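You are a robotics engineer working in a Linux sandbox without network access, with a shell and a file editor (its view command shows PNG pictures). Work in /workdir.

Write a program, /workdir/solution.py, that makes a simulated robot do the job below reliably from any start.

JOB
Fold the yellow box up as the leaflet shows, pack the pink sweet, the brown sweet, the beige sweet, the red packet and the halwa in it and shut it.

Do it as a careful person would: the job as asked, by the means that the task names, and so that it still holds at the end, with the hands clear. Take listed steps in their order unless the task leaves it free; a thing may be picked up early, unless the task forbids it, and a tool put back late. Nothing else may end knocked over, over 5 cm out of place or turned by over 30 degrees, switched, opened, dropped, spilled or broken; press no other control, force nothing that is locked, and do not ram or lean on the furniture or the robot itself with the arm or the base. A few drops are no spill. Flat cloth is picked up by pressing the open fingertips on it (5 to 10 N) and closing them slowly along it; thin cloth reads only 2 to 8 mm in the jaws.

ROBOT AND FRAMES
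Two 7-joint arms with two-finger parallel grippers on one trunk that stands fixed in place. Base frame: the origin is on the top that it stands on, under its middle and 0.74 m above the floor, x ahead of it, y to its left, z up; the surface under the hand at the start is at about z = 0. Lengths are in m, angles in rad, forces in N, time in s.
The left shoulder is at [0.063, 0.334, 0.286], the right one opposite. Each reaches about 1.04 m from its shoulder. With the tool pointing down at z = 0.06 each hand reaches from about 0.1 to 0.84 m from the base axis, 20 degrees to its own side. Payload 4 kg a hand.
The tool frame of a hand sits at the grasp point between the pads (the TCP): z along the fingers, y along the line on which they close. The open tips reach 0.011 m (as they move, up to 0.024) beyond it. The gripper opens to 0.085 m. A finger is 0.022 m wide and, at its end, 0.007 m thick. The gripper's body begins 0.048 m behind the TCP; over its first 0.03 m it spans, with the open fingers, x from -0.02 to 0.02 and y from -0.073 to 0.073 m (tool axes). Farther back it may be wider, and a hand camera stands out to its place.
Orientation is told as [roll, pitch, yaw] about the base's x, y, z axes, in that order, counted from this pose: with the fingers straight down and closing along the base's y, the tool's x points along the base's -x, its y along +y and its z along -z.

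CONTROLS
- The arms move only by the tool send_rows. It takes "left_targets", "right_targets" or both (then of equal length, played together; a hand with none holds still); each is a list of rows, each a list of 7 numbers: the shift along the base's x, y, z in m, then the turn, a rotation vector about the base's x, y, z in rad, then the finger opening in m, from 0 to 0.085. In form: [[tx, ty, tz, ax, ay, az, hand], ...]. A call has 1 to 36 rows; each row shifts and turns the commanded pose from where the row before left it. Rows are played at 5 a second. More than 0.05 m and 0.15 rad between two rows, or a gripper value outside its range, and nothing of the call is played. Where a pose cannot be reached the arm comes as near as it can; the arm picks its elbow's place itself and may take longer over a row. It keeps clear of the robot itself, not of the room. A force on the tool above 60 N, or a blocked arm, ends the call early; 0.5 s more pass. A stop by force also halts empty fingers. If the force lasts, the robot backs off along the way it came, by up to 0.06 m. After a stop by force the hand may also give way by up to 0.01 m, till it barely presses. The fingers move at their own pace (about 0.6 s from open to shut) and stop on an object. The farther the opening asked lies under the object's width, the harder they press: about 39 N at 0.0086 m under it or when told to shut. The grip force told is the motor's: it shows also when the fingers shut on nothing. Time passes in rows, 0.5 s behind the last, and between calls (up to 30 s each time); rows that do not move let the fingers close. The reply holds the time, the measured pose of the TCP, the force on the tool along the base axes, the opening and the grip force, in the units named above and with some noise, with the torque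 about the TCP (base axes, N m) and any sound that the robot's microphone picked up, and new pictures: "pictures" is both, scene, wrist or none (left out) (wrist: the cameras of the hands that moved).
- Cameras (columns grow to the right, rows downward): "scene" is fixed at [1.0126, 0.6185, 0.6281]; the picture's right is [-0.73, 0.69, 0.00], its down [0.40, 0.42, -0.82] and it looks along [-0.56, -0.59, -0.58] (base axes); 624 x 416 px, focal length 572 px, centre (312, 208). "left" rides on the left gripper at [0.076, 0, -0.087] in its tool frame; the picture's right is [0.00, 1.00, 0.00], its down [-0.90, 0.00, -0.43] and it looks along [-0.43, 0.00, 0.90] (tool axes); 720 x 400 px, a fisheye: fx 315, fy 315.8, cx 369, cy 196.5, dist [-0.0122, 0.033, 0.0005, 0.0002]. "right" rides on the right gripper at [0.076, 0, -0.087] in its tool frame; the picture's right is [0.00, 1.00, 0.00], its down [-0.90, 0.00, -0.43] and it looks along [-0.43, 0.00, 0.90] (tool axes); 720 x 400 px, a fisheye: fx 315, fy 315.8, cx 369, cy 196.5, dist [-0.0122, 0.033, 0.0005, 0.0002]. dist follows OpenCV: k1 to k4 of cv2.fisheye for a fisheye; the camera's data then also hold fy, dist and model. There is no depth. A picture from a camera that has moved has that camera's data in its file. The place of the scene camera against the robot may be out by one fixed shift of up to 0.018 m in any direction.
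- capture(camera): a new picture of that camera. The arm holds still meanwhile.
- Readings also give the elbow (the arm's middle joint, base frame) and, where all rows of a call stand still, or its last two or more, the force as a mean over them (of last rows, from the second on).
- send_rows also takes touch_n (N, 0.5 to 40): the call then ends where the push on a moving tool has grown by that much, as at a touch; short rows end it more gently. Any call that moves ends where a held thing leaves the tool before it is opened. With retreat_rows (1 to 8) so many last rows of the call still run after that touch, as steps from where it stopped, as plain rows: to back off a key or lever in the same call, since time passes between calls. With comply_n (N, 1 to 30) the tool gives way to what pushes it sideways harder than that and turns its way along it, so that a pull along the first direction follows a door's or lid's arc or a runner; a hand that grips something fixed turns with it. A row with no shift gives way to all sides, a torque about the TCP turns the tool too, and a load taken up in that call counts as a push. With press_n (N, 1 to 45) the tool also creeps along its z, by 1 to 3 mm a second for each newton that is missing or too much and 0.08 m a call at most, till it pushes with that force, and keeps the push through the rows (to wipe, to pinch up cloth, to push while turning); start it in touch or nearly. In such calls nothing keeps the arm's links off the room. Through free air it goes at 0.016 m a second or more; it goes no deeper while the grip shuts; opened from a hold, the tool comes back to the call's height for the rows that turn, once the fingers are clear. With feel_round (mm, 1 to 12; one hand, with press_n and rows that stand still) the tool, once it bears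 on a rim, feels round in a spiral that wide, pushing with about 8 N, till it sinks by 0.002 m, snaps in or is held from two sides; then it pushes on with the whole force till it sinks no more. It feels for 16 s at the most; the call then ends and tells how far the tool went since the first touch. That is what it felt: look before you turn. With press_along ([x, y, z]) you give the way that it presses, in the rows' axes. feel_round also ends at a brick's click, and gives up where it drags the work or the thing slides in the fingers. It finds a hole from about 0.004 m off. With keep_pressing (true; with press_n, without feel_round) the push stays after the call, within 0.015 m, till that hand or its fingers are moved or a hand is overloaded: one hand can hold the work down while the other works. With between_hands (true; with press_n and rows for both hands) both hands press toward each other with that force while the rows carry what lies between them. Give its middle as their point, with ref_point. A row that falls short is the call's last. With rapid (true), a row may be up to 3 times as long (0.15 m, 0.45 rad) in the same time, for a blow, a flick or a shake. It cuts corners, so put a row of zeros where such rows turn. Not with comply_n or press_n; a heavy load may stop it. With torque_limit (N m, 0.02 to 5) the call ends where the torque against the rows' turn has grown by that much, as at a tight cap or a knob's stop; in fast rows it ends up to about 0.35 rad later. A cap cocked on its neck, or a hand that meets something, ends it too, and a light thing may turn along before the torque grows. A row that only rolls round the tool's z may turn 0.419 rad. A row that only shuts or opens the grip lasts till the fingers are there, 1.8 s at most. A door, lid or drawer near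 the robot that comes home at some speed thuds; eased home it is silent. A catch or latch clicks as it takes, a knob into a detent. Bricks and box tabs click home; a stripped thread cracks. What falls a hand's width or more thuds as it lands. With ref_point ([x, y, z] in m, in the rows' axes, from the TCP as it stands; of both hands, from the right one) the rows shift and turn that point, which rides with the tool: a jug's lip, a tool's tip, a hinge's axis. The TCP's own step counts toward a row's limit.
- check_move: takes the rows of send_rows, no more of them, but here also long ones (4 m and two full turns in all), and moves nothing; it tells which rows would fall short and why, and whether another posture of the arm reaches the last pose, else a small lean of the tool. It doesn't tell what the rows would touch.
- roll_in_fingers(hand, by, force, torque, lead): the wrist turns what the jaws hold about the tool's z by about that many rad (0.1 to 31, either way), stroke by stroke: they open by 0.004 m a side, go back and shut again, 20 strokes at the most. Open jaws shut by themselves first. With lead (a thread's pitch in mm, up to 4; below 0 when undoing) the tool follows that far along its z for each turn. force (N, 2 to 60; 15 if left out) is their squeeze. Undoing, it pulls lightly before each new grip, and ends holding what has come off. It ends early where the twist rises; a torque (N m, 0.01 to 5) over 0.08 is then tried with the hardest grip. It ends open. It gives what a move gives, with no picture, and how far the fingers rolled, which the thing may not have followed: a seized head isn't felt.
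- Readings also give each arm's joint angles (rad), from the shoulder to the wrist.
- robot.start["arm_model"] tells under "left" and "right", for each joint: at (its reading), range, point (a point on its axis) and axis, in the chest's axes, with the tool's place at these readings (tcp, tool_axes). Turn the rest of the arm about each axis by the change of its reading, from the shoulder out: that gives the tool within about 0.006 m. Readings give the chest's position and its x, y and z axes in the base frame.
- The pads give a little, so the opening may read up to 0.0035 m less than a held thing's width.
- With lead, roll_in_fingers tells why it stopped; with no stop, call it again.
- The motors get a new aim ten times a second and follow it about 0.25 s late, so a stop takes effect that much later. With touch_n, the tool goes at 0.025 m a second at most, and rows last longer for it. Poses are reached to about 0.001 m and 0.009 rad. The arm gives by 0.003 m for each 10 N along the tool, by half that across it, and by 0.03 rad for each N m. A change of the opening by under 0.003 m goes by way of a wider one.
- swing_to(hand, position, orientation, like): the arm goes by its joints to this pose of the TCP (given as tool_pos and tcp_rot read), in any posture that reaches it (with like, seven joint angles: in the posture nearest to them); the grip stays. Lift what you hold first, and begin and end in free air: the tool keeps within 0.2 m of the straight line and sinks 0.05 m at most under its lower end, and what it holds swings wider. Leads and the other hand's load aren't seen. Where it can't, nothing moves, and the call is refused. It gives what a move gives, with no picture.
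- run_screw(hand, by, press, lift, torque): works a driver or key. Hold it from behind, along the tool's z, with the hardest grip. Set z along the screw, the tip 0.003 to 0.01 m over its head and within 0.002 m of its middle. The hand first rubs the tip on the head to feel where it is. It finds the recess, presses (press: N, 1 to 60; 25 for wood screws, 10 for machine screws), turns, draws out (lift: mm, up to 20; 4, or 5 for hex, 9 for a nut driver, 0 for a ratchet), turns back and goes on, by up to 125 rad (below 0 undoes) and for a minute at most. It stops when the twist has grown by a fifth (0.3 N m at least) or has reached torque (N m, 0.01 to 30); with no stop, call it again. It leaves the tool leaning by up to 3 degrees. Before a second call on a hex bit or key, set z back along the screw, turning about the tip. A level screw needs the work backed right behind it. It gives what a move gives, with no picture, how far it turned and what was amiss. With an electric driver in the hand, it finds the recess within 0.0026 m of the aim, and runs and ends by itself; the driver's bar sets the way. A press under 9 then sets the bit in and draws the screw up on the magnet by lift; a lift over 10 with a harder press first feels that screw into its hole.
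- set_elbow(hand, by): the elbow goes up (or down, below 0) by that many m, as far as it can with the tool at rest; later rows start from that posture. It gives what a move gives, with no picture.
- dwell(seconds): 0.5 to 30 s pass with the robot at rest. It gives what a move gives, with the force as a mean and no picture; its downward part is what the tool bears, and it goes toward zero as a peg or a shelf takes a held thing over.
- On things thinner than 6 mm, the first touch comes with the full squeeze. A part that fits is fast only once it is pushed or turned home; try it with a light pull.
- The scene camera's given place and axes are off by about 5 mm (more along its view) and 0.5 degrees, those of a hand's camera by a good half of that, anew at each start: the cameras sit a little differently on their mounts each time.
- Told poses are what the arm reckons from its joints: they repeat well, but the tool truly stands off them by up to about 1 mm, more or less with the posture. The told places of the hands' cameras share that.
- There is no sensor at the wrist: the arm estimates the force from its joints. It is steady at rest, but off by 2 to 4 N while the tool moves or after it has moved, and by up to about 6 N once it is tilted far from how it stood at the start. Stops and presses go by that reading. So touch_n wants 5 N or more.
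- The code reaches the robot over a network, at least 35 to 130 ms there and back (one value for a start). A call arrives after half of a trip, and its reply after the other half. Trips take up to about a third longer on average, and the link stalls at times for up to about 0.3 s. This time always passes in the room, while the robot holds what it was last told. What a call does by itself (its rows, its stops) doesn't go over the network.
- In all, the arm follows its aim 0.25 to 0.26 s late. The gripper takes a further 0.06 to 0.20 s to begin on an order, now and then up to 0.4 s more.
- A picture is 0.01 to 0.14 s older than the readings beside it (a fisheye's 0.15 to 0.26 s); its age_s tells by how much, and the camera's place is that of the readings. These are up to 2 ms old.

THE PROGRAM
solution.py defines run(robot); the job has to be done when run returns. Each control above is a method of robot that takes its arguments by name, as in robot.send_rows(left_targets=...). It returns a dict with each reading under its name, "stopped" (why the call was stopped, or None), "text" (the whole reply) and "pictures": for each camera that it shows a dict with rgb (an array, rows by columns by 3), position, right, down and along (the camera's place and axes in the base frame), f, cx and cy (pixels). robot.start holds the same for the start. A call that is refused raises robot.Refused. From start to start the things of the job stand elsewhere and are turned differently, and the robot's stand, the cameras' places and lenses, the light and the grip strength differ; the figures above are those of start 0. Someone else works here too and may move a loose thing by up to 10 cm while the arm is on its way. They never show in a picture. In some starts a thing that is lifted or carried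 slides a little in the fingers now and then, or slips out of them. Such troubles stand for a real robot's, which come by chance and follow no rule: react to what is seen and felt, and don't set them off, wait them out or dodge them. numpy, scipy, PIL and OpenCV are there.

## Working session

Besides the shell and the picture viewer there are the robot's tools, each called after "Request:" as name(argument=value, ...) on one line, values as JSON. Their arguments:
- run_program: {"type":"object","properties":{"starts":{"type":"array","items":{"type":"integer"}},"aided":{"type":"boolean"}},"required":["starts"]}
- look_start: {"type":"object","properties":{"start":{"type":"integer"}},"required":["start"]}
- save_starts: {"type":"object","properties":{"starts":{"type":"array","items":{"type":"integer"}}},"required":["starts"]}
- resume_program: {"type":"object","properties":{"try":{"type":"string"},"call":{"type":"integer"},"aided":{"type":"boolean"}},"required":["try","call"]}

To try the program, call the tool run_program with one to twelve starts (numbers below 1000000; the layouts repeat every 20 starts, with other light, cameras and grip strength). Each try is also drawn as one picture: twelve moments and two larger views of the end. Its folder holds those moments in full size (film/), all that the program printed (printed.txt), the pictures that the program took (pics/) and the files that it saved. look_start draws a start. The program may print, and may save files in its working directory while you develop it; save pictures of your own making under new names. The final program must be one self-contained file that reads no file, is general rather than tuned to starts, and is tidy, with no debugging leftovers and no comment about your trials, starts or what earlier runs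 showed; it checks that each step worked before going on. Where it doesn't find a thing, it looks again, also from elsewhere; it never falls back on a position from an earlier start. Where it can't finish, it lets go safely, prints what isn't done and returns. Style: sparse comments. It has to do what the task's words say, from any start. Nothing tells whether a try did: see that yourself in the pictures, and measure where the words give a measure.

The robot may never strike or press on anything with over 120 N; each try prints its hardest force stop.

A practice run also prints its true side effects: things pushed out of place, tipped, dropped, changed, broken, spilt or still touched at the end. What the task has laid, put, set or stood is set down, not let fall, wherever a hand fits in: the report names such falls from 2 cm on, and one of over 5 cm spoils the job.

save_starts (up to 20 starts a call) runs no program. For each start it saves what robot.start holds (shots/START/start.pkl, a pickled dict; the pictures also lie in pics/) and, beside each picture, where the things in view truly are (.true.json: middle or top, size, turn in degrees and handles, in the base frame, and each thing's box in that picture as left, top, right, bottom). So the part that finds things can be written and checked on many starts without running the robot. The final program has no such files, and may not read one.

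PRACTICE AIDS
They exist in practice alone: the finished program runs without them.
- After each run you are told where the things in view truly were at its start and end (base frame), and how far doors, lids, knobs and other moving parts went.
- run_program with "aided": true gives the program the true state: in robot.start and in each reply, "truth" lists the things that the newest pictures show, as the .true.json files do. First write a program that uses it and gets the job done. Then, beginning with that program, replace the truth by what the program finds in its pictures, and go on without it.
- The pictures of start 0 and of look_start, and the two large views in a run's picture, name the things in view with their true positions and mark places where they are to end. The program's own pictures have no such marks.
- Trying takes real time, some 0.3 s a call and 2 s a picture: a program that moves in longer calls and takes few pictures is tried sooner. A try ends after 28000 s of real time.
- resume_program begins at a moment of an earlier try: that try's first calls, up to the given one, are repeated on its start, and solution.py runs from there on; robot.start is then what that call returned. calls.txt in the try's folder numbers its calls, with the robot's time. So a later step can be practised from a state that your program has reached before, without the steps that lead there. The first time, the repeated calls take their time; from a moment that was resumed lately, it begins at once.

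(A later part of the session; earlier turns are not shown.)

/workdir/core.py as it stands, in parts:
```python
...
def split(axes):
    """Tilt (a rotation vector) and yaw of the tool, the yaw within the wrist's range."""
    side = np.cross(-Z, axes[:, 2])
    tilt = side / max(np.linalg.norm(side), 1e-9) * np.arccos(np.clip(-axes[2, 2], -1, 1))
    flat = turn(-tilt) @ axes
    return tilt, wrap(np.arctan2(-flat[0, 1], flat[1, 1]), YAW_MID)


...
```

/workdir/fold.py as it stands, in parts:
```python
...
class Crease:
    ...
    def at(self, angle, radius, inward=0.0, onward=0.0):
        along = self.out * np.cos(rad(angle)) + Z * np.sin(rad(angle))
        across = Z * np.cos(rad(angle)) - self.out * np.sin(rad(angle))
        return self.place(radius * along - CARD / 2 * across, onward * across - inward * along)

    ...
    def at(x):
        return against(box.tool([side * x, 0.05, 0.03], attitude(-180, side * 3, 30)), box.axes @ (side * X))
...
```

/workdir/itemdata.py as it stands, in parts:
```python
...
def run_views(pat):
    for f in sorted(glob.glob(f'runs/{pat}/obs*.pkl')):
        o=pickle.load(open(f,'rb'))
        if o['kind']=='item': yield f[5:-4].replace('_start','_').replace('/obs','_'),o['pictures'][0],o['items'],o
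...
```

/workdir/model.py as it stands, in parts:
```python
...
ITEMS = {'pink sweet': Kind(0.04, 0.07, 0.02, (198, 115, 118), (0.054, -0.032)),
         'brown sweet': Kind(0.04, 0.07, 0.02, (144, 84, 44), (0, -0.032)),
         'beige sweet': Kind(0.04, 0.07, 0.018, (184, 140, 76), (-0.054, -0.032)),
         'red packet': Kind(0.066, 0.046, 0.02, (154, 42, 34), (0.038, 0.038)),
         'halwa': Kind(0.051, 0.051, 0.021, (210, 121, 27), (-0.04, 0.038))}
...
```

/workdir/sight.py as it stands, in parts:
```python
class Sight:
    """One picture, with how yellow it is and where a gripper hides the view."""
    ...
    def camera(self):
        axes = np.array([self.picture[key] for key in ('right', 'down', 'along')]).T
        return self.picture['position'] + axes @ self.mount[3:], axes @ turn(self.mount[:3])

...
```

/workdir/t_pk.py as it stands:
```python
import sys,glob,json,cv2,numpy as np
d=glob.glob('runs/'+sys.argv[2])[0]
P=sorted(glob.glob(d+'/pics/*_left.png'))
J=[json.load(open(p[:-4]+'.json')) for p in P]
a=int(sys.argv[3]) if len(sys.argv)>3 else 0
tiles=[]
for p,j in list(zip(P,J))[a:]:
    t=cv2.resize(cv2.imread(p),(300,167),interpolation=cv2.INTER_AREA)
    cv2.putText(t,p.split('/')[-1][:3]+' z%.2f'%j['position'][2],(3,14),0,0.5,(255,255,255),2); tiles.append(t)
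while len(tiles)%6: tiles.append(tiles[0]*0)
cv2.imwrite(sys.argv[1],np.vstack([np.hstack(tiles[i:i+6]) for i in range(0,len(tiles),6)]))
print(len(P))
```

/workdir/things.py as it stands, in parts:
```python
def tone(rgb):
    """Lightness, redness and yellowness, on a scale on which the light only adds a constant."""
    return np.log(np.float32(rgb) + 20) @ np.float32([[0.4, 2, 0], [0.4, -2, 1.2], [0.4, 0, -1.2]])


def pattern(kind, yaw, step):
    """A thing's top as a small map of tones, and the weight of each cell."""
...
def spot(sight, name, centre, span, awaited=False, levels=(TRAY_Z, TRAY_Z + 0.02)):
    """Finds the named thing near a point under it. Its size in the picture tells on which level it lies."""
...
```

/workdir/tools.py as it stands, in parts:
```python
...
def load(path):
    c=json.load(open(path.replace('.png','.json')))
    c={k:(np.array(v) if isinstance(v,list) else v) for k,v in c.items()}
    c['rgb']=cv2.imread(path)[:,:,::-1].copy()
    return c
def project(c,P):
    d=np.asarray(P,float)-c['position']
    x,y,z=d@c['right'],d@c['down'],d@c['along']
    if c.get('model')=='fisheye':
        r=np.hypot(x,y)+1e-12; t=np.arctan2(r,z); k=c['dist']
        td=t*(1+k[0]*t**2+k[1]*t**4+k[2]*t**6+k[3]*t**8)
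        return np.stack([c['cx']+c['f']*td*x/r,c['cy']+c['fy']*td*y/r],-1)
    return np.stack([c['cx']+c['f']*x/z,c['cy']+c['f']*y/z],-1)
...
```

```bash
cd /workdir && python3 t_pk.py v/pk128.png 052_start128 12; cat things.py
```

```text
45


def tone(rgb):
    """Lightness, redness and yellowness, on a scale on which the light only adds a constant."""
    return np.log(np.float32(rgb) + 20) @ np.float32([[0.4, 2, 0], [0.4, -2, 1.2], [0.4, 0, -1.2]])


def pattern(kind, yaw, step):
    """A thing's top as a small map of tones, and the weight of each cell."""
    cells = np.arange(-round(0.04 / step), round(0.04 / step) + 1) * step
    x, y = np.meshgrid(cells, cells)
    u, v = x * np.cos(yaw) + y * np.sin(yaw), y * np.cos(yaw) - x * np.sin(yaw)
    along, across = (abs(u), abs(v)) if kind.width > kind.length else (abs(v), abs(u))

    def inside(margin):
        return np.clip(0.5 + margin / 0.006, 0, 1)[..., None]

    long, short = max(kind[:2]) / 2, min(kind[:2]) / 2
    if long == short:
        weight, label = inside(long - 0.004 - np.hypot(u, v)), 0.3 * inside(0.001 - abs(np.hypot(u, v) - 0.02))
        text = inside(np.minimum(0.0155 - along, 0.0065 - across)) * [0.4, 0.48, 0.1]
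    else:
        weight, label = inside(np.minimum(long - along, short - across) - 0.002), inside(long / 2 - along)
        text = inside(np.minimum(0.016 - along, 0.003 - across)) * [0.2, 0.3, 0.34]
    return tone((kind.colour + label * np.subtract(LABEL, kind.colour)) * (1 - text)), np.float32(weight[..., 0] / weight.sum())


def match(sight, kind, centre, span, step, yaws):
    """Where, round a point at the height of its top, a thing's pattern fits best: the fit (up to 1), place and yaw."""
    fine, every = np.arange(-span - 0.04, span + 0.04, 0.001), np.s_[::round(step * 1000), ::round(step * 1000)]
    points = np.stack(np.meshgrid(centre[0] + fine, centre[1] + fine, centre[2]), -1)[:, :, 0]
    plan, points = tone(cv2.GaussianBlur(sight.at(sight.rgb, points), (0, 0), 1.8)[every]), points[every]
    margin, found = round(0.04 / step), []
    for yaw in yaws:
        tones, weight = pattern(kind, yaw, step)
        usual = np.tensordot(weight, tones)
        tones -= usual
        mean = cv2.filter2D(plan, -1, weight)
        shared = sum(cv2.filter2D(plan[..., c], -1, tones[..., c] * weight) for c in range(3))
        spread = cv2.filter2D((plan ** 2).sum(2), -1, weight) - (mean ** 2).sum(2) + np.tensordot(weight, tones ** 2).sum()
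        cast = np.maximum(((mean - usual) ** 2 * [0.1, 0.5, 0.5]).sum(2) - 0.03, 0)
        fits = (2 * shared / (spread + cast))[margin:-margin, margin:-margin]
        cell = np.unravel_index(fits.argmax(), fits.shape)
        found.append((fits[cell], points[cell[0] + margin, cell[1] + margin], yaw))
    return max(found, key=lambda entry: entry[0])


def has_text(sight, kind, top, yaw):
    along = turn(Z * yaw) @ (X if kind.width > kind.length else Y)
    lines = top + np.linspace(-0.014, 0.014, 29)[:, None] * along + np.outer([-0.011, 0, 0.011], np.cross(Z, along))[:, None]
    before, text, after = sight.at(sight.rgb, lines)[..., 1].mean(1)
    return text < 0.92 * min(before, after)


def spot(sight, name, centre, span, awaited=False, levels=(TRAY_Z, TRAY_Z + 0.02)):
    """Finds the named thing near a point under it. Its size in the picture tells on which level it lies."""
    def on_level(z):
        return camera + (top - camera) * (z + kind.height - camera[2]) / (top - camera)[2]

    kind, camera = ITEMS[name], sight.camera()[0]
    _, top, yaw = match(sight, kind, centre + Z * kind.height, span, 0.003, rad(range(0, 180, 12)))
    level = max(levels, key=lambda z: match(sight, kind, on_level(z - 0.003), 0.005, 0.001, [yaw])[0])
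    fit, top, yaw = match(sight, kind, on_level(level), 0.005, 0.001, yaw + rad(range(-9, 10, 2)))
    rival = max(match(sight, other, top, 0.008, 0.002, [yaw, yaw + np.pi / 2])[0] for other in ITEMS.values() if other != kind)
    spotted(sight, name, centre, span, fit, rival, *top[:2], yaw, level, has_text(sight, kind, top, yaw))
    plain = fit > max(0.7 if name == 'halwa' else 0.8, rival) and has_text(sight, kind, top, yaw)
    if plain or (awaited and fit > max(0.55, rival - 0.2)):
        return Frame(*top[:2], yaw, level)


class Eyes(BoxFinder):
    def __init__(self, robot):
        super().__init__()
        self.robot, self.mounts = robot, {camera: np.zeros(6) for camera in (*HANDS, 'scene')}

    def look(self, camera):
        return Sight(self.robot.capture(camera=camera)['pictures'][camera], self.mounts[camera])

    def calibrate(self, box, sights):
        """Learns from several views of the flat blank how the hands' cameras sit on their mounts."""
        state = self.refine(sights, box.state(), 0, (14, 6))
        box.adopt(self.refine(sights, state, 0, (8, 4, 3, 2), [self.mounts[hand] for hand in HANDS]))
        self.tolerance = 2.5
```

View /workdir/v/pk128.png

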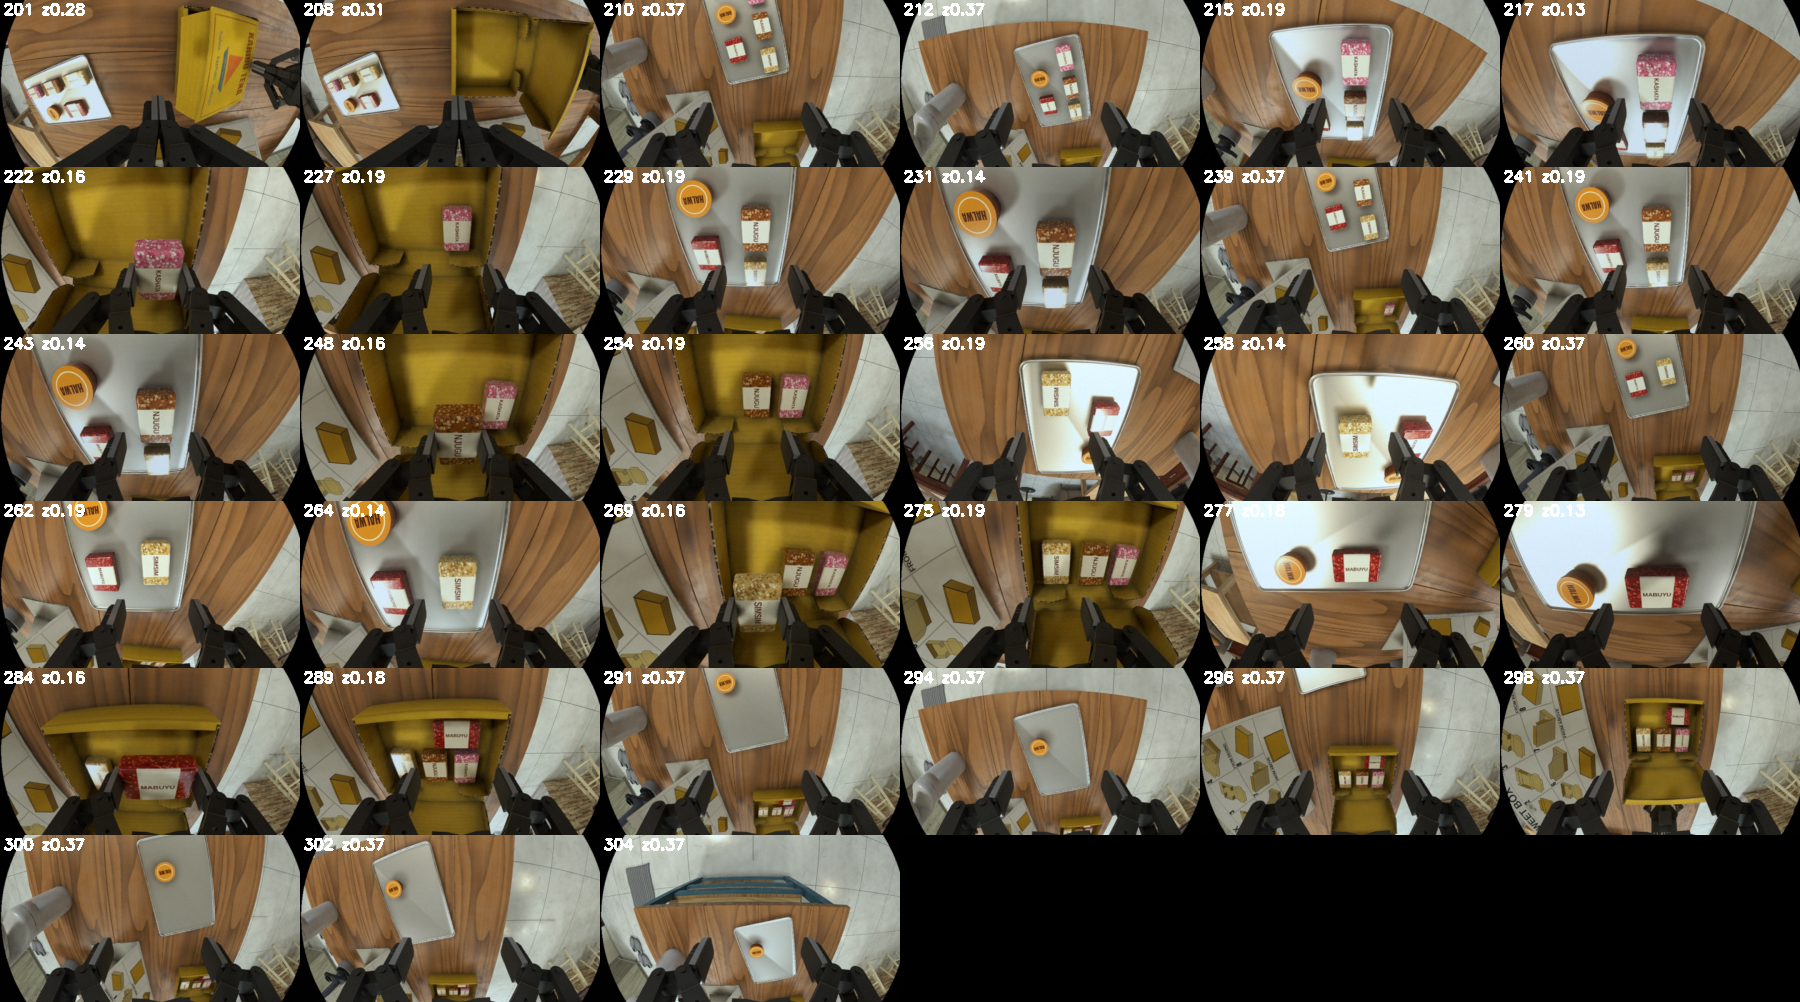

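```bash
cd /workdir && cat t_it.py; cat itemdata.py; cat tools.py | head -60; grep -n "ITEMS" -A8 model.py | head -40; cat sight.py | head -70; cat deveyes.py; cat final.py
```

```text
exec(open('itemdata.py').read()+open('things.py').read())
import sys
def spotted(sight,name,centre,span,fit,rival,x,y,yaw,level,text):
    global L; L=(fit,rival,x,y,level,text)
for tag,p,it,o in run_views(sys.argv[1]):
    n=o['name']
    if n not in it or 0.02<o['span']<0.03: continue
    s=Sight(p,o['mount']); t=it[n]; c=np.array(t['centre'])
    r=spot(s,n,np.array(o['centre']),o['span'])
    e=np.array([L[2]-c[0],L[3]-c[1],L[4]-c[2]+ITEMS[n].height/2])*1000
    if (r and np.abs(e).max()>6.5) or (not r and np.abs(e[:2]).max()<12) or c[2]>0.02 or (not r and L[0]>0.8): print(tag,n,o['span'],bool(r),np.round(L[:2],2),L[5],e.round(),c,t['tilt'])
import pickle,glob,json,os
exec(open('core.py').read()+open('model.py').read()+open('sight.py').read())
np.set_printoptions(precision=2,suppress=True,linewidth=200)
def start_views():
    for n in range(20):
        st=pickle.load(open(f'shots/{n}/start.pkl','rb'))
        T=json.load(open(f'shots/{n}/pics/000_scene.true.json'))['things']
        sw=[t for t in T if t['name']=='sweet']
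        it=dict(zip(('pink sweet','brown sweet','beige sweet'),sw)); it.update({t['name']:t for t in T if t['name'] in ITEMS})
        for c in ('left','right','scene'): yield f'{n}{c[0]}',st['pictures'][c],it,None
def run_views(pat):
    for f in sorted(glob.glob(f'runs/{pat}/obs*.pkl')):
        o=pickle.load(open(f,'rb'))
        if o['kind']=='item': yield f[5:-4].replace('_start','_').replace('/obs','_'),o['pictures'][0],o['items'],o
def crop(s,t,half=0.05,res=0.0005,image=None):
    g=np.arange(-half,half,res)+res/2
    P=np.stack(np.broadcast_arrays(g[None,:],-g[:,None],0),-1)@turn(Z*rad(t['yaw'])).T+[*t['centre'][:2],t['centre'][2]+t['size'][2]/2]
    return s.at(s.rgb if image is None else image,P)
import numpy as np, cv2, json, glob, pickle
def load(path):
    c=json.load(open(path.replace('.png','.json')))
    c={k:(np.array(v) if isinstance(v,list) else v) for k,v in c.items()}
    c['rgb']=cv2.imread(path)[:,:,::-1].copy()
    return c
def project(c,P):
    d=np.asarray(P,float)-c['position']
    x,y,z=d@c['right'],d@c['down'],d@c['along']
    if c.get('model')=='fisheye':
        r=np.hypot(x,y)+1e-12; t=np.arctan2(r,z); k=c['dist']
        td=t*(1+k[0]*t**2+k[1]*t**4+k[2]*t**6+k[3]*t**8)
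        return np.stack([c['cx']+c['f']*td*x/r,c['cy']+c['fy']*td*y/r],-1)
    return np.stack([c['cx']+c['f']*x/z,c['cy']+c['f']*y/z],-1)
def ortho(c,o,psi,xr,yr,z,res):
    xs=np.arange(xr[0],xr[1],res); ys=np.arange(yr[0],yr[1],res)
    Y,X=np.meshgrid(ys,xs)
    P=np.stack([o[0]+X*np.cos(psi)-Y*np.sin(psi),o[1]+X*np.sin(psi)+Y*np.cos(psi),X*0+z],-1)
    uv=project(c,P).astype(np.float32)
    return cv2.remap(c['rgb'],uv[...,0],uv[...,1],cv2.INTER_CUBIC)
def grid(im,xr,yr,res,step=0.02):
    im=im.copy()
    for x in np.arange(np.ceil(xr[0]/step)*step,xr[1],step):
        r=int(round((x-xr[0])/res)); im[r,::4]=(0,0,255); cv2.putText(im,'%d'%round(x*1000),(0,r),0,0.4,(255,255,255))
    for y in np.arange(np.ceil(yr[0]/step)*step,yr[1],step):
        r=int(round((y-yr[0])/res)); im[::4,min(r,im.shape[1]-1)]=(0,0,255); cv2.putText(im,'%d'%round(y*1000),(r,10),0,0.4,(255,255,255))
    return im
def save(n,im): cv2.imwrite(n,im[:,:,::-1])
8:ITEMS = {'pink sweet': Kind(0.04, 0.07, 0.02, (198, 115, 118), (0.054, -0.032)),
9-         'brown sweet': Kind(0.04, 0.07, 0.02, (144, 84, 44), (0, -0.032)),
10-         'beige sweet': Kind(0.04, 0.07, 0.018, (184, 140, 76), (-0.054, -0.032)),
11-         'red packet': Kind(0.066, 0.046, 0.02, (154, 42, 34), (0.038, 0.038)),
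12-         'halwa': Kind(0.051, 0.051, 0.021, (210, 121, 27), (-0.04, 0.038))}
13-LABEL, TRAY_Z = (222, 203, 169), 0.004
14-
15-
16-def cutting_plan():


class Sight:
    """One picture, with how yellow it is and where a gripper hides the view."""

    def __init__(self, picture, mount):
        self.picture, self.mount, self.f = picture, mount, picture['f']
        self.rgb = cv2.GaussianBlur(np.float32(picture['rgb']), (0, 0), 0.6)
        r, g, b = cv2.split(self.rgb)
        self.yellow = np.clip(((g - 0.3 * r - 0.7 * b) / (r + 12) - 0.12) / 0.14, 0, 1)
        dark = np.uint8((self.rgb.max(2) < 110) & (r - b < 0.42 * r + 5))
        dark = cv2.morphologyEx(cv2.medianBlur(dark, 5), cv2.MORPH_OPEN, np.ones((8, 8)))
        self.clear = 1 - np.float32(cv2.dilate(dark, np.ones((11, 11)), borderValue=1))

    def camera(self):
        axes = np.array([self.picture[key] for key in ('right', 'down', 'along')]).T
        return self.picture['position'] + axes @ self.mount[3:], axes @ turn(self.mount[:3])

    def sample(self, image, rays):
        lens, (x, y, z) = self.picture, np.moveaxis(np.atleast_2d(rays), -1, 0)
        radius = np.hypot(x, y) + 1e-9
        angle = np.minimum(np.arctan2(radius, z), 1.4)
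        bent = angle * np.polyval([*lens['dist'][::-1], 1], angle ** 2) if lens.get('model') == 'fisheye' else np.tan(angle)
        columns, rows = lens['cx'] + self.f * bent * x / radius, lens['cy'] + lens.get('fy', self.f) * bent * y / radius
        values = cv2.remap(image, np.float32(columns), np.float32(rows), cv2.INTER_LINEAR)
        return values.reshape(rays.shape[:-1] + image.shape[2:])

    def at(self, image, points):
        position, axes = self.camera()
        return self.sample(image, (points - position) @ axes)


Edges = namedtuple('Edges', 'chosen rays across offsets strength')
Area = namedtuple('Area', 'span spins')
NEARBY, ANYWHERE = Area(0.12, [0]), Area(0.25, rad(range(0, 360, 60)))


class BoxFinder:
    """Fits the jointed card to the borders of the yellow in pictures."""

    def __init__(self):
        self.card, self.tolerance = Card(), 6

    def edges(self, sight, state, reach):
        """The borders that should show, and the best step from yellow within so many pixels of each."""
        card, folded = self.card, self.card.fold(state, sight.camera())
        rays = card.rays(folded)
        tangents = np.einsum('nij,nj->ni', folded[0][card.owner], card.tangent)
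        across, chosen = unit(np.cross(rays, tangents)) / sight.f, np.flatnonzero(sight.sample(sight.clear, rays) > 0.5)

        def change(pixels):
            ray, step = rays[chosen], pixels * across[chosen]
            return np.subtract(*card.looks_yellow(folded, np.r_[ray - step, ray + step]).reshape(2, -1) * 1)

        way = change(0.3)
        chosen, way = chosen[way != 0], way[way != 0]
        across[chosen] *= way[:, None]
        chosen = chosen[change(2) > 0]
        if not len(chosen):
            return Edges(chosen, rays[:0], rays[:0], *np.zeros((2, 0)))
        steps = np.arange(-reach - 2.5, reach + 2.6, 0.5)
        profile = sight.sample(sight.yellow, rays[chosen, None] + across[chosen, None] * steps[:, None])
        fall = cv2.filter2D(profile, -1, np.array([[1, 1, 1, 1, 0.5, 0, -0.5, -1, -1, -1, -1]]) / 4.5)[:, 5:-5]
        fall *= 1 - 0.3 * (steps[5:-5] / reach) ** 2
        return Edges(chosen, rays[chosen], across[chosen] * sight.f ** 2, steps[5:-5][fall.argmax(1)], fall.max(1))

    def score(self, sights, state, reach):
        """How much border is where the state wants it, less what is missing; and the share found."""
        seen = [self.edges(sight, state, reach) for sight in sights]
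        found = np.concatenate([np.clip(edges.strength / 0.5, 0, 1) for edges in seen])
PlainEyes=Eyes
class Eyes(PlainEyes):
    def __init__(self,robot):
        super().__init__(robot); CUR['robot']=robot; absorb(robot.start.get('truth',[]))
    def look(self,camera):
        o=self.robot.capture(camera=camera)
        if not is_mock(): absorb(o.get('truth',[]))
        return Sight(dict(o['pictures'][camera],name=camera),self.mounts[camera])
    def report(self,tag,box,expected=()):
        if 'truth' not in self.robot.start:
            CUR['box']=Frame(*box.origin[:2],box.yaw)
            return log('#',tag,'(%.0f %.0f %.1f)'%(*(box.origin[:2]*1000),deg(box.yaw)),' '.join('%s=%.0f'%(short(p),box.angle[p]) for p in expected))
        b=CUR['box']; A=true_angles()
        log('#',tag,'(%.0f %.0f %.0f) err (%.1f %.1f %.1f)'%(*(b.origin[:2]*1000),deg(b.yaw),*((box.origin-b.origin)[:2]*1000),deg(wrap(box.yaw-b.yaw))),' '.join('%s=%.0f/%.0f'%(short(p),box.angle[p],a) for p,a in A.items() if p in expected or abs(a-box.angle[p])>6))
    def calibrate(self,box,sights):
        if is_mock(): return
        record('calibrate',[s.picture for s in sights]); super().calibrate(box,sights); self.report('CAL',box); log('   mounts',*[np.r_[deg(m[:3]),m[3:]*1000].round(1) for m in self.mounts.values()])
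    def follow(self,box,sights,expected,*more):
        if is_mock():
            CUR['k']=CUR.get('k',0)+1; box.angle.update(expected)
            if CUR['k']<3: box.put(*CUR['box'].origin[:2],CUR['box'].yaw)
            return True
        record('follow',[s.picture for s in sights],expected=dict(expected),before=box.state(),mounts=[s.mount.copy() for s in sights],more=[[a and tuple(a) for a in m] for m in more])
        ok=super().follow(box,sights,expected,*more); self.report('LOOK%d%s'%(CUR['n'],'' if ok else ' LOST'),box,expected)
        return ok
plain_spot=spot
def spot(sight,name,centre,span,*more):
    if not is_mock(): return plain_spot(sight,name,centre,span,*more)
    if span<0.13: return Frame(*centre[:2],CUR.get('yaw',0) if centre[1]>0.1 else 0,centre[2])
    t=TRUE_ITEMS[name]; CUR['yaw']=rad(t['yaw']+90); return Frame(*t['centre'][:2],CUR['yaw'],TRAY_Z)
def resume(robot,source=None):
    """source: an earlier obs pickle that gives the mounts."""
    arms,eyes,box=Arms(robot),Eyes(robot),Box()
    if not is_mock():
        for c in ('scene','left','right'): eyes.look(c)
    for h in HANDS:
        if arms.width(h)<0.004: arms.aim[h].opening=0
        if arms.force(h)[2]>8:
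            arms.go(h,arms.aim[h].shifted(Z*0.03),arms.aim[h].shifted(Z*0.06)); arms.resync(h)
    eyes.tolerance=2.5 if source else 5
    if source:
        for h,m in zip(HANDS,source): eyes.mounts[h][:]=np.r_[rad(m[:3]),np.array(m[3:])/1000]
    b=CUR['box']; box.put(*b.origin[:2],b.yaw); box.angle.update(true_angles()); state('resumed')
    return arms,eyes,box
"""Builds the clean solution.py from the source parts."""
import re, ast, builtins, symtable
HEAD = '''"""Folds the yellow box from its flat blank, packs the five sweets in it and shuts it.

Lengths are in m and forces in N. The creases' angles are in degrees, counted from the flat blank.
"""
'''
text = HEAD + ''.join(open(f + '.py').read() for f in 'core model sight things fold lid pack'.split())
text = ''.join(l for l in text.splitlines(True) if not re.match(r'\s*(peek|log|trace|spotted)\(', l))
tree = ast.parse(text)
top = symtable.symtable(text, 's', 'exec')
defined = {s.get_name() for s in top.get_symbols() if s.is_assigned() or s.is_imported() or s.is_namespace()} | set(dir(builtins))
used = {n.id for n in ast.walk(tree) if isinstance(n, ast.Name) and isinstance(n.ctx, ast.Load)}
attrs = {n.attr for n in ast.walk(tree) if isinstance(n, ast.Attribute)}
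def walk(t):
    for s in t.get_symbols():
        if s.is_global() and s.is_referenced() and s.get_name() not in defined: print('UNDEFINED', s.get_name(), t.get_name())
        if t.get_type() == 'function' and s.is_local() and not s.is_referenced() and s.get_name() not in ('_', 'self', '.0') \
                and not any(s.get_name() in c.get_frees() or any(s.get_name() in d.get_frees() for d in c.get_children()) for c in t.get_children()):
            print('unused local', s.get_name(), t.get_name())
    for c in t.get_children(): walk(c)
walk(top)
print('unused globals', sorted(defined - set(dir(builtins)) - used - {'run'}))
print('unused methods', [f.name for c in tree.body if isinstance(c, ast.ClassDef) for f in c.body if isinstance(f, ast.FunctionDef) and f.name not in attrs and not f.name.startswith('__')])
open('solution.py', 'w').write(text)
print(len(text.splitlines()), 'lines, longest', max(map(len, text.splitlines())))
```

```bash
cd /workdir && python3 - <<'EOF'
import cv2,numpy as np
ims=[]
for n,(x,y) in ((294,(333,113)),(300,(395,88)),(302,(226,129)),(291,(303,40))):
    im=cv2.imread(f'runs/052_start128/pics/{n}_left.png')
    ims.append(cv2.resize(im[max(0,y-40):max(0,y-40)+80,x-40:x+40],None,fx=4,fy=4,interpolation=cv2.INTER_CUBIC))
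cv2.imwrite('v/h128.png',np.hstack(ims))
EOF
```

```text
(no output)
```

View /workdir/v/h128.png

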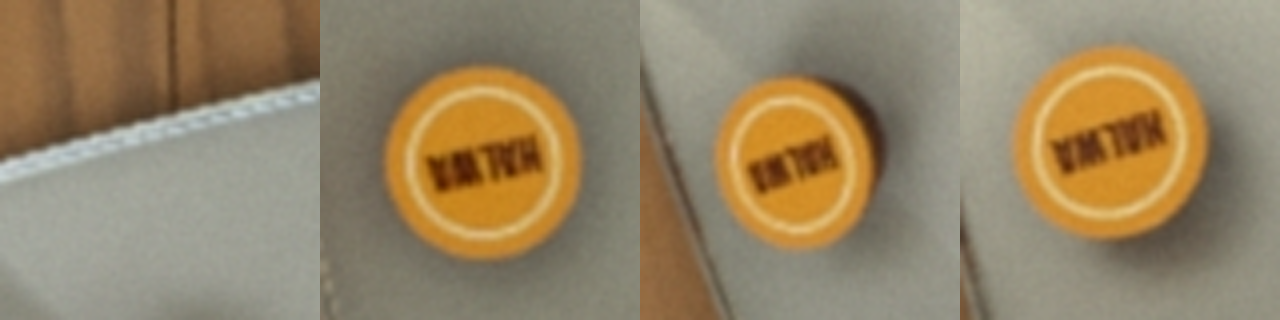

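```bash
cd /workdir && cat > t_128.py <<'EOF'
exec(open('itemdata.py').read()+open('things.py').read())
from tools import load
def spotted(sight,name,centre,span,fit,rival,x,y,yaw,level,text):
    global L; L=(fit,rival,x,y,level,text)
for n in (210,212,239,260,291,294,300,302,304):
    p=load(f'runs/052_start128/pics/{n}_left.png'); s=Sight(p,np.zeros(6))
    c=np.array([0.406,0.401,0.004])
    r=spot(s,'halwa',np.array([0.45,0.4,0.004]),0.25); a=L
    r2=spot(s,'halwa',c,0.02)
    top=np.array([L[2],L[3],0.025])
    ring=top+0.014*np.array([[np.cos(t),np.sin(t),0] for t in np.linspace(0,6.28,20)])
    print(n,bool(r),np.round(a,3),bool(r2),np.round(L,3),np.median(s.at(s.rgb,ring),0))
EOF
python3 t_128.py
```

```text
210 False [ 0.65 -0.1   0.41  0.4   0.    1.  ] False [ 0.65 -0.1   0.41  0.4   0.    1.  ] [207.99 141.61  42.52]
212 False [ 0.63 -0.11  0.41  0.4   0.    1.  ] False [ 0.63 -0.11  0.41  0.4   0.    1.  ] [206.82 141.92  44.18]
239 False [ 0.65 -0.13  0.41  0.4   0.    1.  ] False [ 0.65 -0.13  0.41  0.4   0.    1.  ] [212.57 144.84  43.12]
260 False [ 0.66 -0.13  0.41  0.4   0.    1.  ] False [ 0.66 -0.13  0.41  0.4   0.    1.  ] [196.37 133.42  39.11]
291 False [ 0.65 -0.13  0.41  0.4   0.    1.  ] False [ 0.65 -0.13  0.41  0.4   0.    1.  ] [209.33 141.99  43.02]
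294 False [ 0.63 -0.12  0.41  0.4   0.    1.  ] False [ 0.63 -0.12  0.41  0.4   0.    1.  ] [206.53 141.44  43.79]
300 False [ 0.64 -0.08  0.41  0.4   0.    1.  ] False [ 0.64 -0.08  0.41  0.4   0.    1.  ] [200.67 134.72  32.88]
302 False [ 0.65 -0.06  0.41  0.4   0.    1.  ] False [ 0.65 -0.06  0.41  0.4   0.    1.  ] [208.75 141.63  37.91]
304 False [ 0.51 -0.01  0.41  0.4   0.    1.  ] False [ 0.51 -0.01  0.41  0.4   0.    1.  ] [208.67 147.33  56.34]
```

Request:
save_starts(starts=[200,201,202,203,204,205,206,207,208,209,210,211,212,213,214,215,216,217,218,219])

```text
shots/200: start.pkl, pics/000_scene.true.json, pics/000_right.true.json, pics/000_left.true.json
shots/201: start.pkl, pics/000_scene.true.json, pics/000_right.true.json, pics/000_left.true.json
shots/202: start.pkl, pics/000_scene.true.json, pics/000_right.true.json, pics/000_left.true.json
shots/203: start.pkl, pics/000_scene.true.json, pics/000_right.true.json, pics/000_left.true.json
shots/204: start.pkl, pics/000_scene.true.json, pics/000_right.true.json, pics/000_left.true.json
shots/205: start.pkl, pics/000_scene.true.json, pics/000_right.true.json, pics/000_left.true.json
shots/206: start.pkl, pics/000_scene.true.json, pics/000_right.true.json, pics/000_left.true.json
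shots/207: start.pkl, pics/000_scene.true.json, pics/000_right.true.json, pics/000_left.true.json
shots/208: start.pkl, pics/000_scene.true.json, pics/000_right.true.json, pics/000_left.true.json
shots/209: start.pkl, pics/000_scene.true.json, pics/000_right.true.json, pics/000_left.true.json
shots/210: start.pkl, pics/000_scene.true.json, pics/000_right.true.json, pics/000_left.true.json
shots/211: start.pkl, pics/000_scene.true.json, pics/000_right.true.json, pics/000_left.true.json
shots/212: start.pkl, pics/000_scene.true.json, pics/000_right.true.json, pics/000_left.true.json
shots/213: start.pkl, pics/000_scene.true.json, pics/000_right.true.json, pics/000_left.true.json
shots/214: start.pkl, pics/000_scene.true.json, pics/000_right.true.json, pics/000_left.true.json
shots/215: start.pkl, pics/000_scene.true.json, pics/000_right.true.json, pics/000_left.true.json
shots/216: start.pkl, pics/000_scene.true.json, pics/000_right.true.json, pics/000_left.true.json
shots/217: start.pkl, pics/000_scene.true.json, pics/000_right.true.json, pics/000_left.true.json
shots/218: start.pkl, pics/000_scene.true.json, pics/000_right.true.json, pics/000_left.true.json
shots/219: start.pkl, pics/000_scene.true.json, pics/000_right.true.json, pics/000_left.true.json
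```

Request:
save_starts(starts=[220,221,222,223,224,225,226,227,228,229,230,231,232,233,234,235,236,237,238,239])

```text
shots/220: start.pkl, pics/000_scene.true.json, pics/000_right.true.json, pics/000_left.true.json
shots/221: start.pkl, pics/000_scene.true.json, pics/000_right.true.json, pics/000_left.true.json
shots/222: start.pkl, pics/000_scene.true.json, pics/000_right.true.json, pics/000_left.true.json
shots/223: start.pkl, pics/000_scene.true.json, pics/000_right.true.json, pics/000_left.true.json
shots/224: start.pkl, pics/000_scene.true.json, pics/000_right.true.json, pics/000_left.true.json
shots/225: start.pkl, pics/000_scene.true.json, pics/000_right.true.json, pics/000_left.true.json
shots/226: start.pkl, pics/000_scene.true.json, pics/000_right.true.json, pics/000_left.true.json
shots/227: start.pkl, pics/000_scene.true.json, pics/000_right.true.json, pics/000_left.true.json
shots/228: start.pkl, pics/000_scene.true.json, pics/000_right.true.json, pics/000_left.true.json
shots/229: start.pkl, pics/000_scene.true.json, pics/000_right.true.json, pics/000_left.true.json
shots/230: start.pkl, pics/000_scene.true.json, pics/000_right.true.json, pics/000_left.true.json
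shots/231: start.pkl, pics/000_scene.true.json, pics/000_right.true.json, pics/000_left.true.json
shots/232: start.pkl, pics/000_scene.true.json, pics/000_right.true.json, pics/000_left.true.json
shots/233: start.pkl, pics/000_scene.true.json, pics/000_right.true.json, pics/000_left.true.json
shots/234: start.pkl, pics/000_scene.true.json, pics/000_right.true.json, pics/000_left.true.json
shots/235: start.pkl, pics/000_scene.true.json, pics/000_right.true.json, pics/000_left.true.json
shots/236: start.pkl, pics/000_scene.true.json, pics/000_right.true.json, pics/000_left.true.json
shots/237: start.pkl, pics/000_scene.true.json, pics/000_right.true.json, pics/000_left.true.json
shots/238: start.pkl, pics/000_scene.true.json, pics/000_right.true.json, pics/000_left.true.json
shots/239: start.pkl, pics/000_scene.true.json, pics/000_right.true.json, pics/000_left.true.json
```

Request:
save_starts(starts=[240,241,242,243,244,245,246,247,248,249,250,251,252,253,254,255,256,257,258,259])

```text
shots/240: start.pkl, pics/000_scene.true.json, pics/000_right.true.json, pics/000_left.true.json
shots/241: start.pkl, pics/000_scene.true.json, pics/000_right.true.json, pics/000_left.true.json
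shots/242: start.pkl, pics/000_scene.true.json, pics/000_right.true.json, pics/000_left.true.json
shots/243: start.pkl, pics/000_scene.true.json, pics/000_right.true.json, pics/000_left.true.json
shots/244: start.pkl, pics/000_scene.true.json, pics/000_right.true.json, pics/000_left.true.json
shots/245: start.pkl, pics/000_scene.true.json, pics/000_right.true.json, pics/000_left.true.json
shots/246: start.pkl, pics/000_scene.true.json, pics/000_right.true.json, pics/000_left.true.json
shots/247: start.pkl, pics/000_scene.true.json, pics/000_right.true.json, pics/000_left.true.json
shots/248: start.pkl, pics/000_scene.true.json, pics/000_right.true.json, pics/000_left.true.json
shots/249: start.pkl, pics/000_scene.true.json, pics/000_right.true.json, pics/000_left.true.json
shots/250: start.pkl, pics/000_scene.true.json, pics/000_right.true.json, pics/000_left.true.json
shots/251: start.pkl, pics/000_scene.true.json, pics/000_right.true.json, pics/000_left.true.json
shots/252: start.pkl, pics/000_scene.true.json, pics/000_right.true.json, pics/000_left.true.json
shots/253: start.pkl, pics/000_scene.true.json, pics/000_right.true.json, pics/000_left.true.json
shots/254: start.pkl, pics/000_scene.true.json, pics/000_right.true.json, pics/000_left.true.json
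shots/255: start.pkl, pics/000_scene.true.json, pics/000_right.true.json, pics/000_left.true.json
shots/256: start.pkl, pics/000_scene.true.json, pics/000_right.true.json, pics/000_left.true.json
shots/257: start.pkl, pics/000_scene.true.json, pics/000_right.true.json, pics/000_left.true.json
shots/258: start.pkl, pics/000_scene.true.json, pics/000_right.true.json, pics/000_left.true.json
shots/259: start.pkl, pics/000_scene.true.json, pics/000_right.true.json, pics/000_left.true.json
```

```bash
cd /workdir && nproc && free -g | head -2 && ls shots | wc -l && ls runs | wc -l && ls runs/*/obs*.pkl | wc -l && sed -n 70,200p sight.py
```

```text
2
               total        used        free      shared  buff/cache   available
Mem:               3           0           3           0           0           3
80
142
2241
        found = np.concatenate([np.clip(edges.strength / 0.5, 0, 1) for edges in seen])
        crowding = np.concatenate([np.exp((edges.rays @ edges.rays.T - 1) * (sight.f / 5) ** 2).sum(1)
                                   for sight, edges in zip(sights, seen)])
        return ((2.2 * found - 1.2) / crowding).sum(), found.sum() / max(len(found), 40)

    def refine(self, sights, start, loose, reaches, mounts=()):
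        """Least squares on the pose, on the creases that are loose by so many rad, and on the given cameras' mounts."""
        slack = np.r_[0.02, 0.02, 0.1, np.broadcast_to(loose, len(PLAN)), ([0.006] * 3 + [0.003] * 3) * len(mounts), 0.5]
        free, values = np.flatnonzero(slack), np.r_[start, np.ravel(mounts), 0]

        def settle(x):
            changed = values.copy()
            changed[free] += x * slack[free]
            for mount, new in zip(mounts, changed[len(start):-1].reshape(-1, 6)):
                mount[:] = new
            return changed[:len(start)], changed[-1]

        def misfit(x):
            state, bleed = settle(x)
            pixels = np.concatenate([
                (((self.card.rays(self.card.fold(state, sight.camera()), edges.chosen) - edges.rays) * edges.across).sum(1)
                 - edges.offsets + bleed) * (edges.strength > 0.25) for sight, edges in zip(sights, seen)]) / (0.4 + reach / 8)
            return np.r_[0.4 * np.sign(pixels) * np.sqrt(np.log1p(pixels ** 2)), x]

        x = np.zeros(len(free))
        for reach in reaches:
            seen = [self.edges(sight, settle(x)[0], reach) for sight in sights]
            x = least_squares(misfit, x, max_nfev=8, ftol=1e-3).x
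        return settle(x)[0]

    def search(self, sights, state, span):
        """The best place on a grid round the state: yellow on the panels, and none on the table beside them."""
        turns, shifts = self.card.fold(np.r_[0, 0, 0, state[3:]], (np.zeros(3), np.eye(3)))
        on = np.concatenate([(0.75 * self.card.rim[self.card.owner == i][::9] + 0.25 * outline.mean(0)) @ turns[i].T + shifts[i]
                             for i, (_, outline) in enumerate(PLAN.values())])
        table = np.stack(np.meshgrid(np.arange(-0.18, 0.19, 0.025), np.arange(-0.36, 0.23, 0.025), 0), -1).reshape(-1, 3)
        gap = (np.linalg.norm((table[:, None] - on)[..., :2], axis=2) - 0.4 * on[:, 2]).min(1)
        points = np.r_[on, table[(gap > 0.03) & (gap < 0.055)]]
        weights = np.where(np.arange(len(points)) < len(on), 1, -1.5)
        maps = [cv2.GaussianBlur((sight.yellow - 0.4) * sight.clear, (0, 0), 3) for sight in sights]
        state = state.copy()
        for span, spin, count in ((span, 0.52, round(span / 0.018)), (0.016, 0.12, 4)):
            grid = np.linspace(-span, span, 2 * count + 1)
            places = np.stack(np.meshgrid(state[0] + grid, state[1] + grid, 0), -1).reshape(-1, 3)
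            yaws = state[2] + np.linspace(-spin, spin, 9)
            scores = np.array([sum(sight.at(image, places[:, None] + points @ turn(Z * yaw).T) @ weights
                                   for sight, image in zip(sights, maps)) for yaw in yaws])
            i, j = np.unravel_index(scores.argmax(), scores.shape)
            state[:3] = *places[j, :2], yaws[i]
        return state

    def scan(self, sights, state, panel):
        index = PANELS.index(panel)
        length = np.ptp(PLAN[panel][1] @ self.card.planes[index, 2, :3])
        angles = np.arange(*rad([-70, 110] if panel.endswith(' ear') else [0, 125]), 0.0035 / length)
        tries = np.tile(state, (len(angles), 1))
        tries[:, index + 3] = angles
        return max([state, *tries], key=lambda other: self.score(sights, other, 3)[0] - 2 * np.abs(other - state).sum())

    def fit(self, sights, state, moved):
        state = self.refine(sights, state, 0, (14, 6))
        for panel in moved:
            state = self.scan(sights, state, panel)
        loose = [0.15 if panel in moved else 0.04 * (abs(angle) > 0.1) for panel, angle in zip(PANELS, state[3:])]
        return self.refine(sights, state, loose, (6, 3, 2))

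    def follow(self, box, sights, expected, searches=(None, NEARBY, ANYWHERE)):
        """Updates the box from pictures, trying the panels that were worked on as expected, as they were, and flat."""
        def best(guesses):
            states = [self.fit(sights, guess, expected) for guess in guesses]
            fits.extend((*self.score(sights, state, self.tolerance), state) for state in states)
            return max(fits, key=lambda entry: entry[0])[1:]

        fits, starts = [], [box.state(**expected), box.state()][:1 + bool(expected)]
        for area in searches:
            share, state = best(starts if not area else [self.search(sights, start + np.eye(len(start))[2] * spin, area.span)
                                                         for start in starts for spin in area.spins])
            if expected:
                share, state = best(np.r_[state[:3], start[3:]] for start in (*starts, box.state(**dict.fromkeys(expected, 0))))
            log('   follow', area and area.span, round(share, 2))
            if share > (0.7 if area else 0.85):
                box.adopt(state)
                return True
        return False
```

```bash
cd /workdir && cat > t_cast.py <<'EOF'
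import sys
exec(open('itemdata.py').read()+open(sys.argv[1] if len(sys.argv)>1 else 'things.py').read())
def spotted(sight,name,centre,span,fit,rival,x,y,yaw,level,text):
    global L; L=(fit,rival,x,y,level,text,yaw)
rows={n:[] for n in ITEMS}
for n in [*range(20),*range(200,260)]:
    st=pickle.load(open(f'shots/{n}/start.pkl','rb'))
    T=json.load(open(f'shots/{n}/pics/000_scene.true.json'))['things']
    sw=[t for t in T if t['name']=='sweet']
    it=dict(zip(('pink sweet','brown sweet','beige sweet'),sw)); it.update({t['name']:t for t in T if t['name'] in ITEMS})
    for cam in ('left','right'):
        s=Sight(st['pictures'][cam],np.zeros(6))
        for name,t in it.items():
            c=np.array(t['centre']); kind=ITEMS[name]
            box=c+np.array([[x,y,0.01] for x in(-.04,0,.04) for y in (-.04,0,.04)])
            if s.at(s.clear,box).min()<0.9 or (s.at(s.rgb,box).sum(-1)==0).any(): continue
            d=c-s.camera()[0]
            if np.hypot(*d[:2])>0.25: continue
            r=spot(s,name,np.r_[c[:2],0.004],0.015)
            tones,weight=pattern(kind,L[6],0.001)
            cells=np.arange(-40,41)*0.001
            P=np.stack(np.meshgrid(L[2]+cells,L[3]+cells,L[4]+kind.height),-1)[:,:,0]
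            plan=tone(cv2.GaussianBlur(s.at(s.rgb,P),(0,0),1.8))
            dm=np.tensordot(weight,plan-tones)
            rows[name].append([n,cam=='left',bool(r),L[0],L[1],L[5],*dm,np.tensordot(weight,(tones-np.tensordot(weight,tones))**2).sum()])
for name,R in rows.items():
    R=np.array(R,float); print(name,len(R),'found',int(R[:,2].sum()),'fit pct',np.percentile(R[:,3],[0,5,25,50]),'var %.3f'%R[0,9],'dm mean',R[:,6:9].mean(0),'sd',R[:,6:9].std(0),'min',R[:,6:9].min(0),'max',R[:,6:9].max(0))
    for r in R[np.argsort(R[:,3])[:6]]: print('    ',r[:9])
EOF
time python3 t_cast.py
```

```text
pink sweet 31 found 31 fit pct [0.9  0.91 0.93 0.94] var 0.166 dm mean [ 0.16 -0.14 -0.02] sd [0.08 0.06 0.03] min [ 0.01 -0.22 -0.09] max [0.28 0.04 0.05]
     [209.     1.     1.     0.9    0.56   1.     0.27  -0.22  -0.09]
     [207.     1.     1.     0.9    0.61   1.     0.28  -0.21  -0.07]
     [247.     1.     1.     0.91   0.7    1.     0.27  -0.2   -0.03]
     [246.     1.     1.     0.92   0.62   1.     0.13  -0.06  -0.02]
     [215.     1.     1.     0.93   0.63   1.     0.14  -0.05  -0.01]
     [249.     1.     1.     0.93   0.65   1.     0.24  -0.11  -0.05]
brown sweet 31 found 31 fit pct [0.95 0.95 0.96 0.96] var 0.302 dm mean [ 0.17 -0.12 -0.06] sd [0.07 0.05 0.02] min [ 0.02 -0.21 -0.11] max [ 0.31 -0.02 -0.01]
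     [245.     1.     1.     0.95   0.82   1.     0.09  -0.11  -0.02]
     [257.     1.     1.     0.95   0.81   1.     0.15  -0.13  -0.1 ]
     [ 6.    1.    1.    0.95  0.81  1.    0.1  -0.17 -0.11]
     [224.     1.     1.     0.95   0.82   1.     0.26  -0.2   -0.08]
     [208.     1.     1.     0.96   0.79   1.     0.12  -0.07  -0.04]
     [207.     1.     1.     0.96   0.78   1.     0.25  -0.16  -0.07]
beige sweet 23 found 23 fit pct [0.92 0.93 0.94 0.94] var 0.099 dm mean [ 0.16 -0.09 -0.08] sd [0.07 0.05 0.03] min [ 0.01 -0.17 -0.13] max [ 0.29  0.02 -0.01]
     [249.     1.     1.     0.92   0.67   1.     0.25  -0.06  -0.1 ]
     [209.     1.     1.     0.93   0.61   1.     0.29  -0.17  -0.13]
     [213.     1.     1.     0.93   0.69   1.     0.1   -0.03  -0.04]
     [208.     1.     1.     0.93   0.7    1.     0.06  -0.03  -0.05]
     [224.     1.     1.     0.93   0.61   1.     0.23  -0.15  -0.09]
     [10.    1.    1.    0.94  0.67  1.    0.18 -0.09 -0.08]
red packet 46 found 45 fit pct [0.85 0.89 0.92 0.94] var 1.024 dm mean [ 0.2  -0.27 -0.01] sd [0.08 0.07 0.03] min [ 0.03 -0.43 -0.08] max [ 0.34 -0.16  0.06]
     [ 6.    1.    0.    0.85  0.87  1.    0.19 -0.43 -0.03]
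     [225.     1.     1.     0.88   0.83   1.     0.23  -0.42  -0.03]
     [205.     1.     1.     0.89   0.81   1.     0.33  -0.34   0.02]
     [207.     1.     1.     0.89   0.8    1.     0.34  -0.38   0.  ]
     [245.     1.     1.     0.89   0.81   1.     0.13  -0.31   0.05]
     [252.     1.     1.     0.9    0.84   1.     0.26  -0.39  -0.  ]
halwa 45 found 43 fit pct [0.62 0.72 0.79 0.84] var 0.089 dm mean [ 0.19 -0.13 -0.04] sd [0.1  0.06 0.08] min [-0.08 -0.27 -0.24] max [0.36 0.09 0.17]
     [252.     1.     0.     0.62  -0.07   1.     0.32  -0.27  -0.23]
     [256.     1.     0.     0.7    0.01   1.     0.23  -0.11   0.09]
     [ 2.    1.    1.    0.72 -0.04  1.    0.21 -0.1   0.05]
     [205.     1.     1.     0.73  -0.08   1.     0.35  -0.18  -0.06]
     [236.     1.     1.     0.75   0.02   1.     0.2   -0.07   0.06]
     [247.     1.     1.     0.77  -0.13   1.     0.36  -0.19  -0.17]
real	0m29.344s
user	0m29.064s
sys	0m0.188s
```

```bash
cd /workdir && cat > t_ov.py <<'EOF'
import sys,time
exec(open('itemdata.py').read()+open(sys.argv[1]).read())
from tools import load,project
cv2.setNumThreads(1)
def spotted(sight,name,centre,span,fit,rival,x,y,yaw,level,text):
    global L; L=(fit,rival,x,y,level,text,yaw)
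names=[n for n in ITEMS if n.split()[0] in sys.argv[2].split(',')]
out=[]
for d in sorted(sum([glob.glob('runs/'+p) for p in sys.argv[4:]],[])):
    for f in sorted(glob.glob(d+'/pics/*_left.json')):
        j=json.load(open(f))
        if not (abs(j['right'][0])>0.95 and 0.35<j['position'][2]<0.38): continue
        p=load(f[:-5]+'.png'); c=np.r_[p['position'][0],p['position'][1]-0.076,0.004]
        for name in names:
            q=dict(p,rgb=p['rgb'].copy()); row=[]
            for k in range(2):
                r=spot(Sight(q,np.zeros(6)),name,c,0.25); row.append((bool(r),*L))
                uv=project(q,np.array([L[2],L[3],0.025]))
                m=np.zeros(q['rgb'].shape[:2],np.uint8); cv2.circle(m,tuple(int(v) for v in uv),30,1,-1)
                q['rgb']=cv2.inpaint(q['rgb'],m,3,cv2.INPAINT_TELEA)
            out.append((f,name,row))
pickle.dump(out,open(sys.argv[3],'wb'))
for name in names:
    R=[o for o in out if o[1]==name]
    a=np.array([o[2][0] for o in R],float); b=np.array([o[2][1] for o in R],float)
    print(name,len(R),'first found',int(a[:,0].sum()),'hist',np.histogram(a[:,1],np.arange(0,1.01,0.05))[0]); print('   second found',int(b[:,0].sum()),'hist',np.histogram(b[:,1],np.arange(0,1.01,0.05))[0],'with text',np.histogram(b[b[:,6]>0,1],np.arange(0,1.01,0.05))[0])
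EOF
sed 's/ - 0.03, 0)/ - 0.08, 0)/' things.py > things_b.py
(time python3 t_ov.py things.py halwa v/ov_a.pkl '046*' '047*' '051*' '052*') > v/a.txt 2>&1 &
python3 t_ov.py things_b.py halwa v/ov_b.pkl '046*' '047*' '051*' '052*' > v/b.txt 2>&1; wait; cat v/a.txt v/b.txt
```

```text
halwa 106 first found 77 hist [ 0  0  0  0  9  5  4  0  0  0  2  0  5  4  2 19 19 32  5  0]
   second found 0 hist [ 0  0  5 41 38 14  4  4  0  0  0  0  0  0  0  0  0  0  0  0] with text [ 0  0  5 41 38 14  4  4  0  0  0  0  0  0  0  0  0  0  0  0]

real	1m17.302s
user	1m14.450s
sys	0m1.551s
halwa 106 first found 85 hist [ 0  0  0  0  0  8  8  1  1  0  1  0  1  1  1 23 22 34  5  0]
   second found 0 hist [ 0  0  4 24 25 29 11 11  2  0  0  0  0  0  0  0  0  0  0  0] with text [ 0  0  4 23 25 29 11 11  2  0  0  0  0  0  0  0  0  0  0  0]
```

```bash
cd /workdir && cat > t_crops.py <<'EOF'
# gathers small views of each thing at its true place, from start pictures and aided runs
import sys
exec(open('itemdata.py').read()+open('things.py').read())
data=[]
def add(tag,s,it,kindof):
    for name,t in it.items():
        if name not in ITEMS or t.get('tilt',0)>5: continue
        c=np.array(t['centre'])
        if c[2]>0.02: continue
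        box=c+np.array([[x,y,0.01] for x in(-.03,0,.03) for y in (-.03,0,.03)])
        if s.at(s.clear,box).min()<0.9 or (s.at(s.rgb,box).sum(-1)==0).any(): continue
        if np.hypot(*(c-s.camera()[0])[:2])>0.25: continue
        data.append((tag,kindof,name,c))
n=0
import collections
cnt=collections.Counter()
for tag,p,it,o in run_views('*'):
    cnt[(tag.split('_')[0],round(o['span'],3))]+=1
print(sorted(cnt.items()))
EOF
time python3 t_crops.py
```

```text
Traceback (most recent call last):
  File "/workdir/t_crops.py", line 18, in <module>
    cnt[(tag.split('_')[0],round(o['span'],3))]+=1
                                 ~^^^^^^^^
KeyError: 'span'

real	0m1.024s
user	0m0.575s
sys	0m0.125s
```

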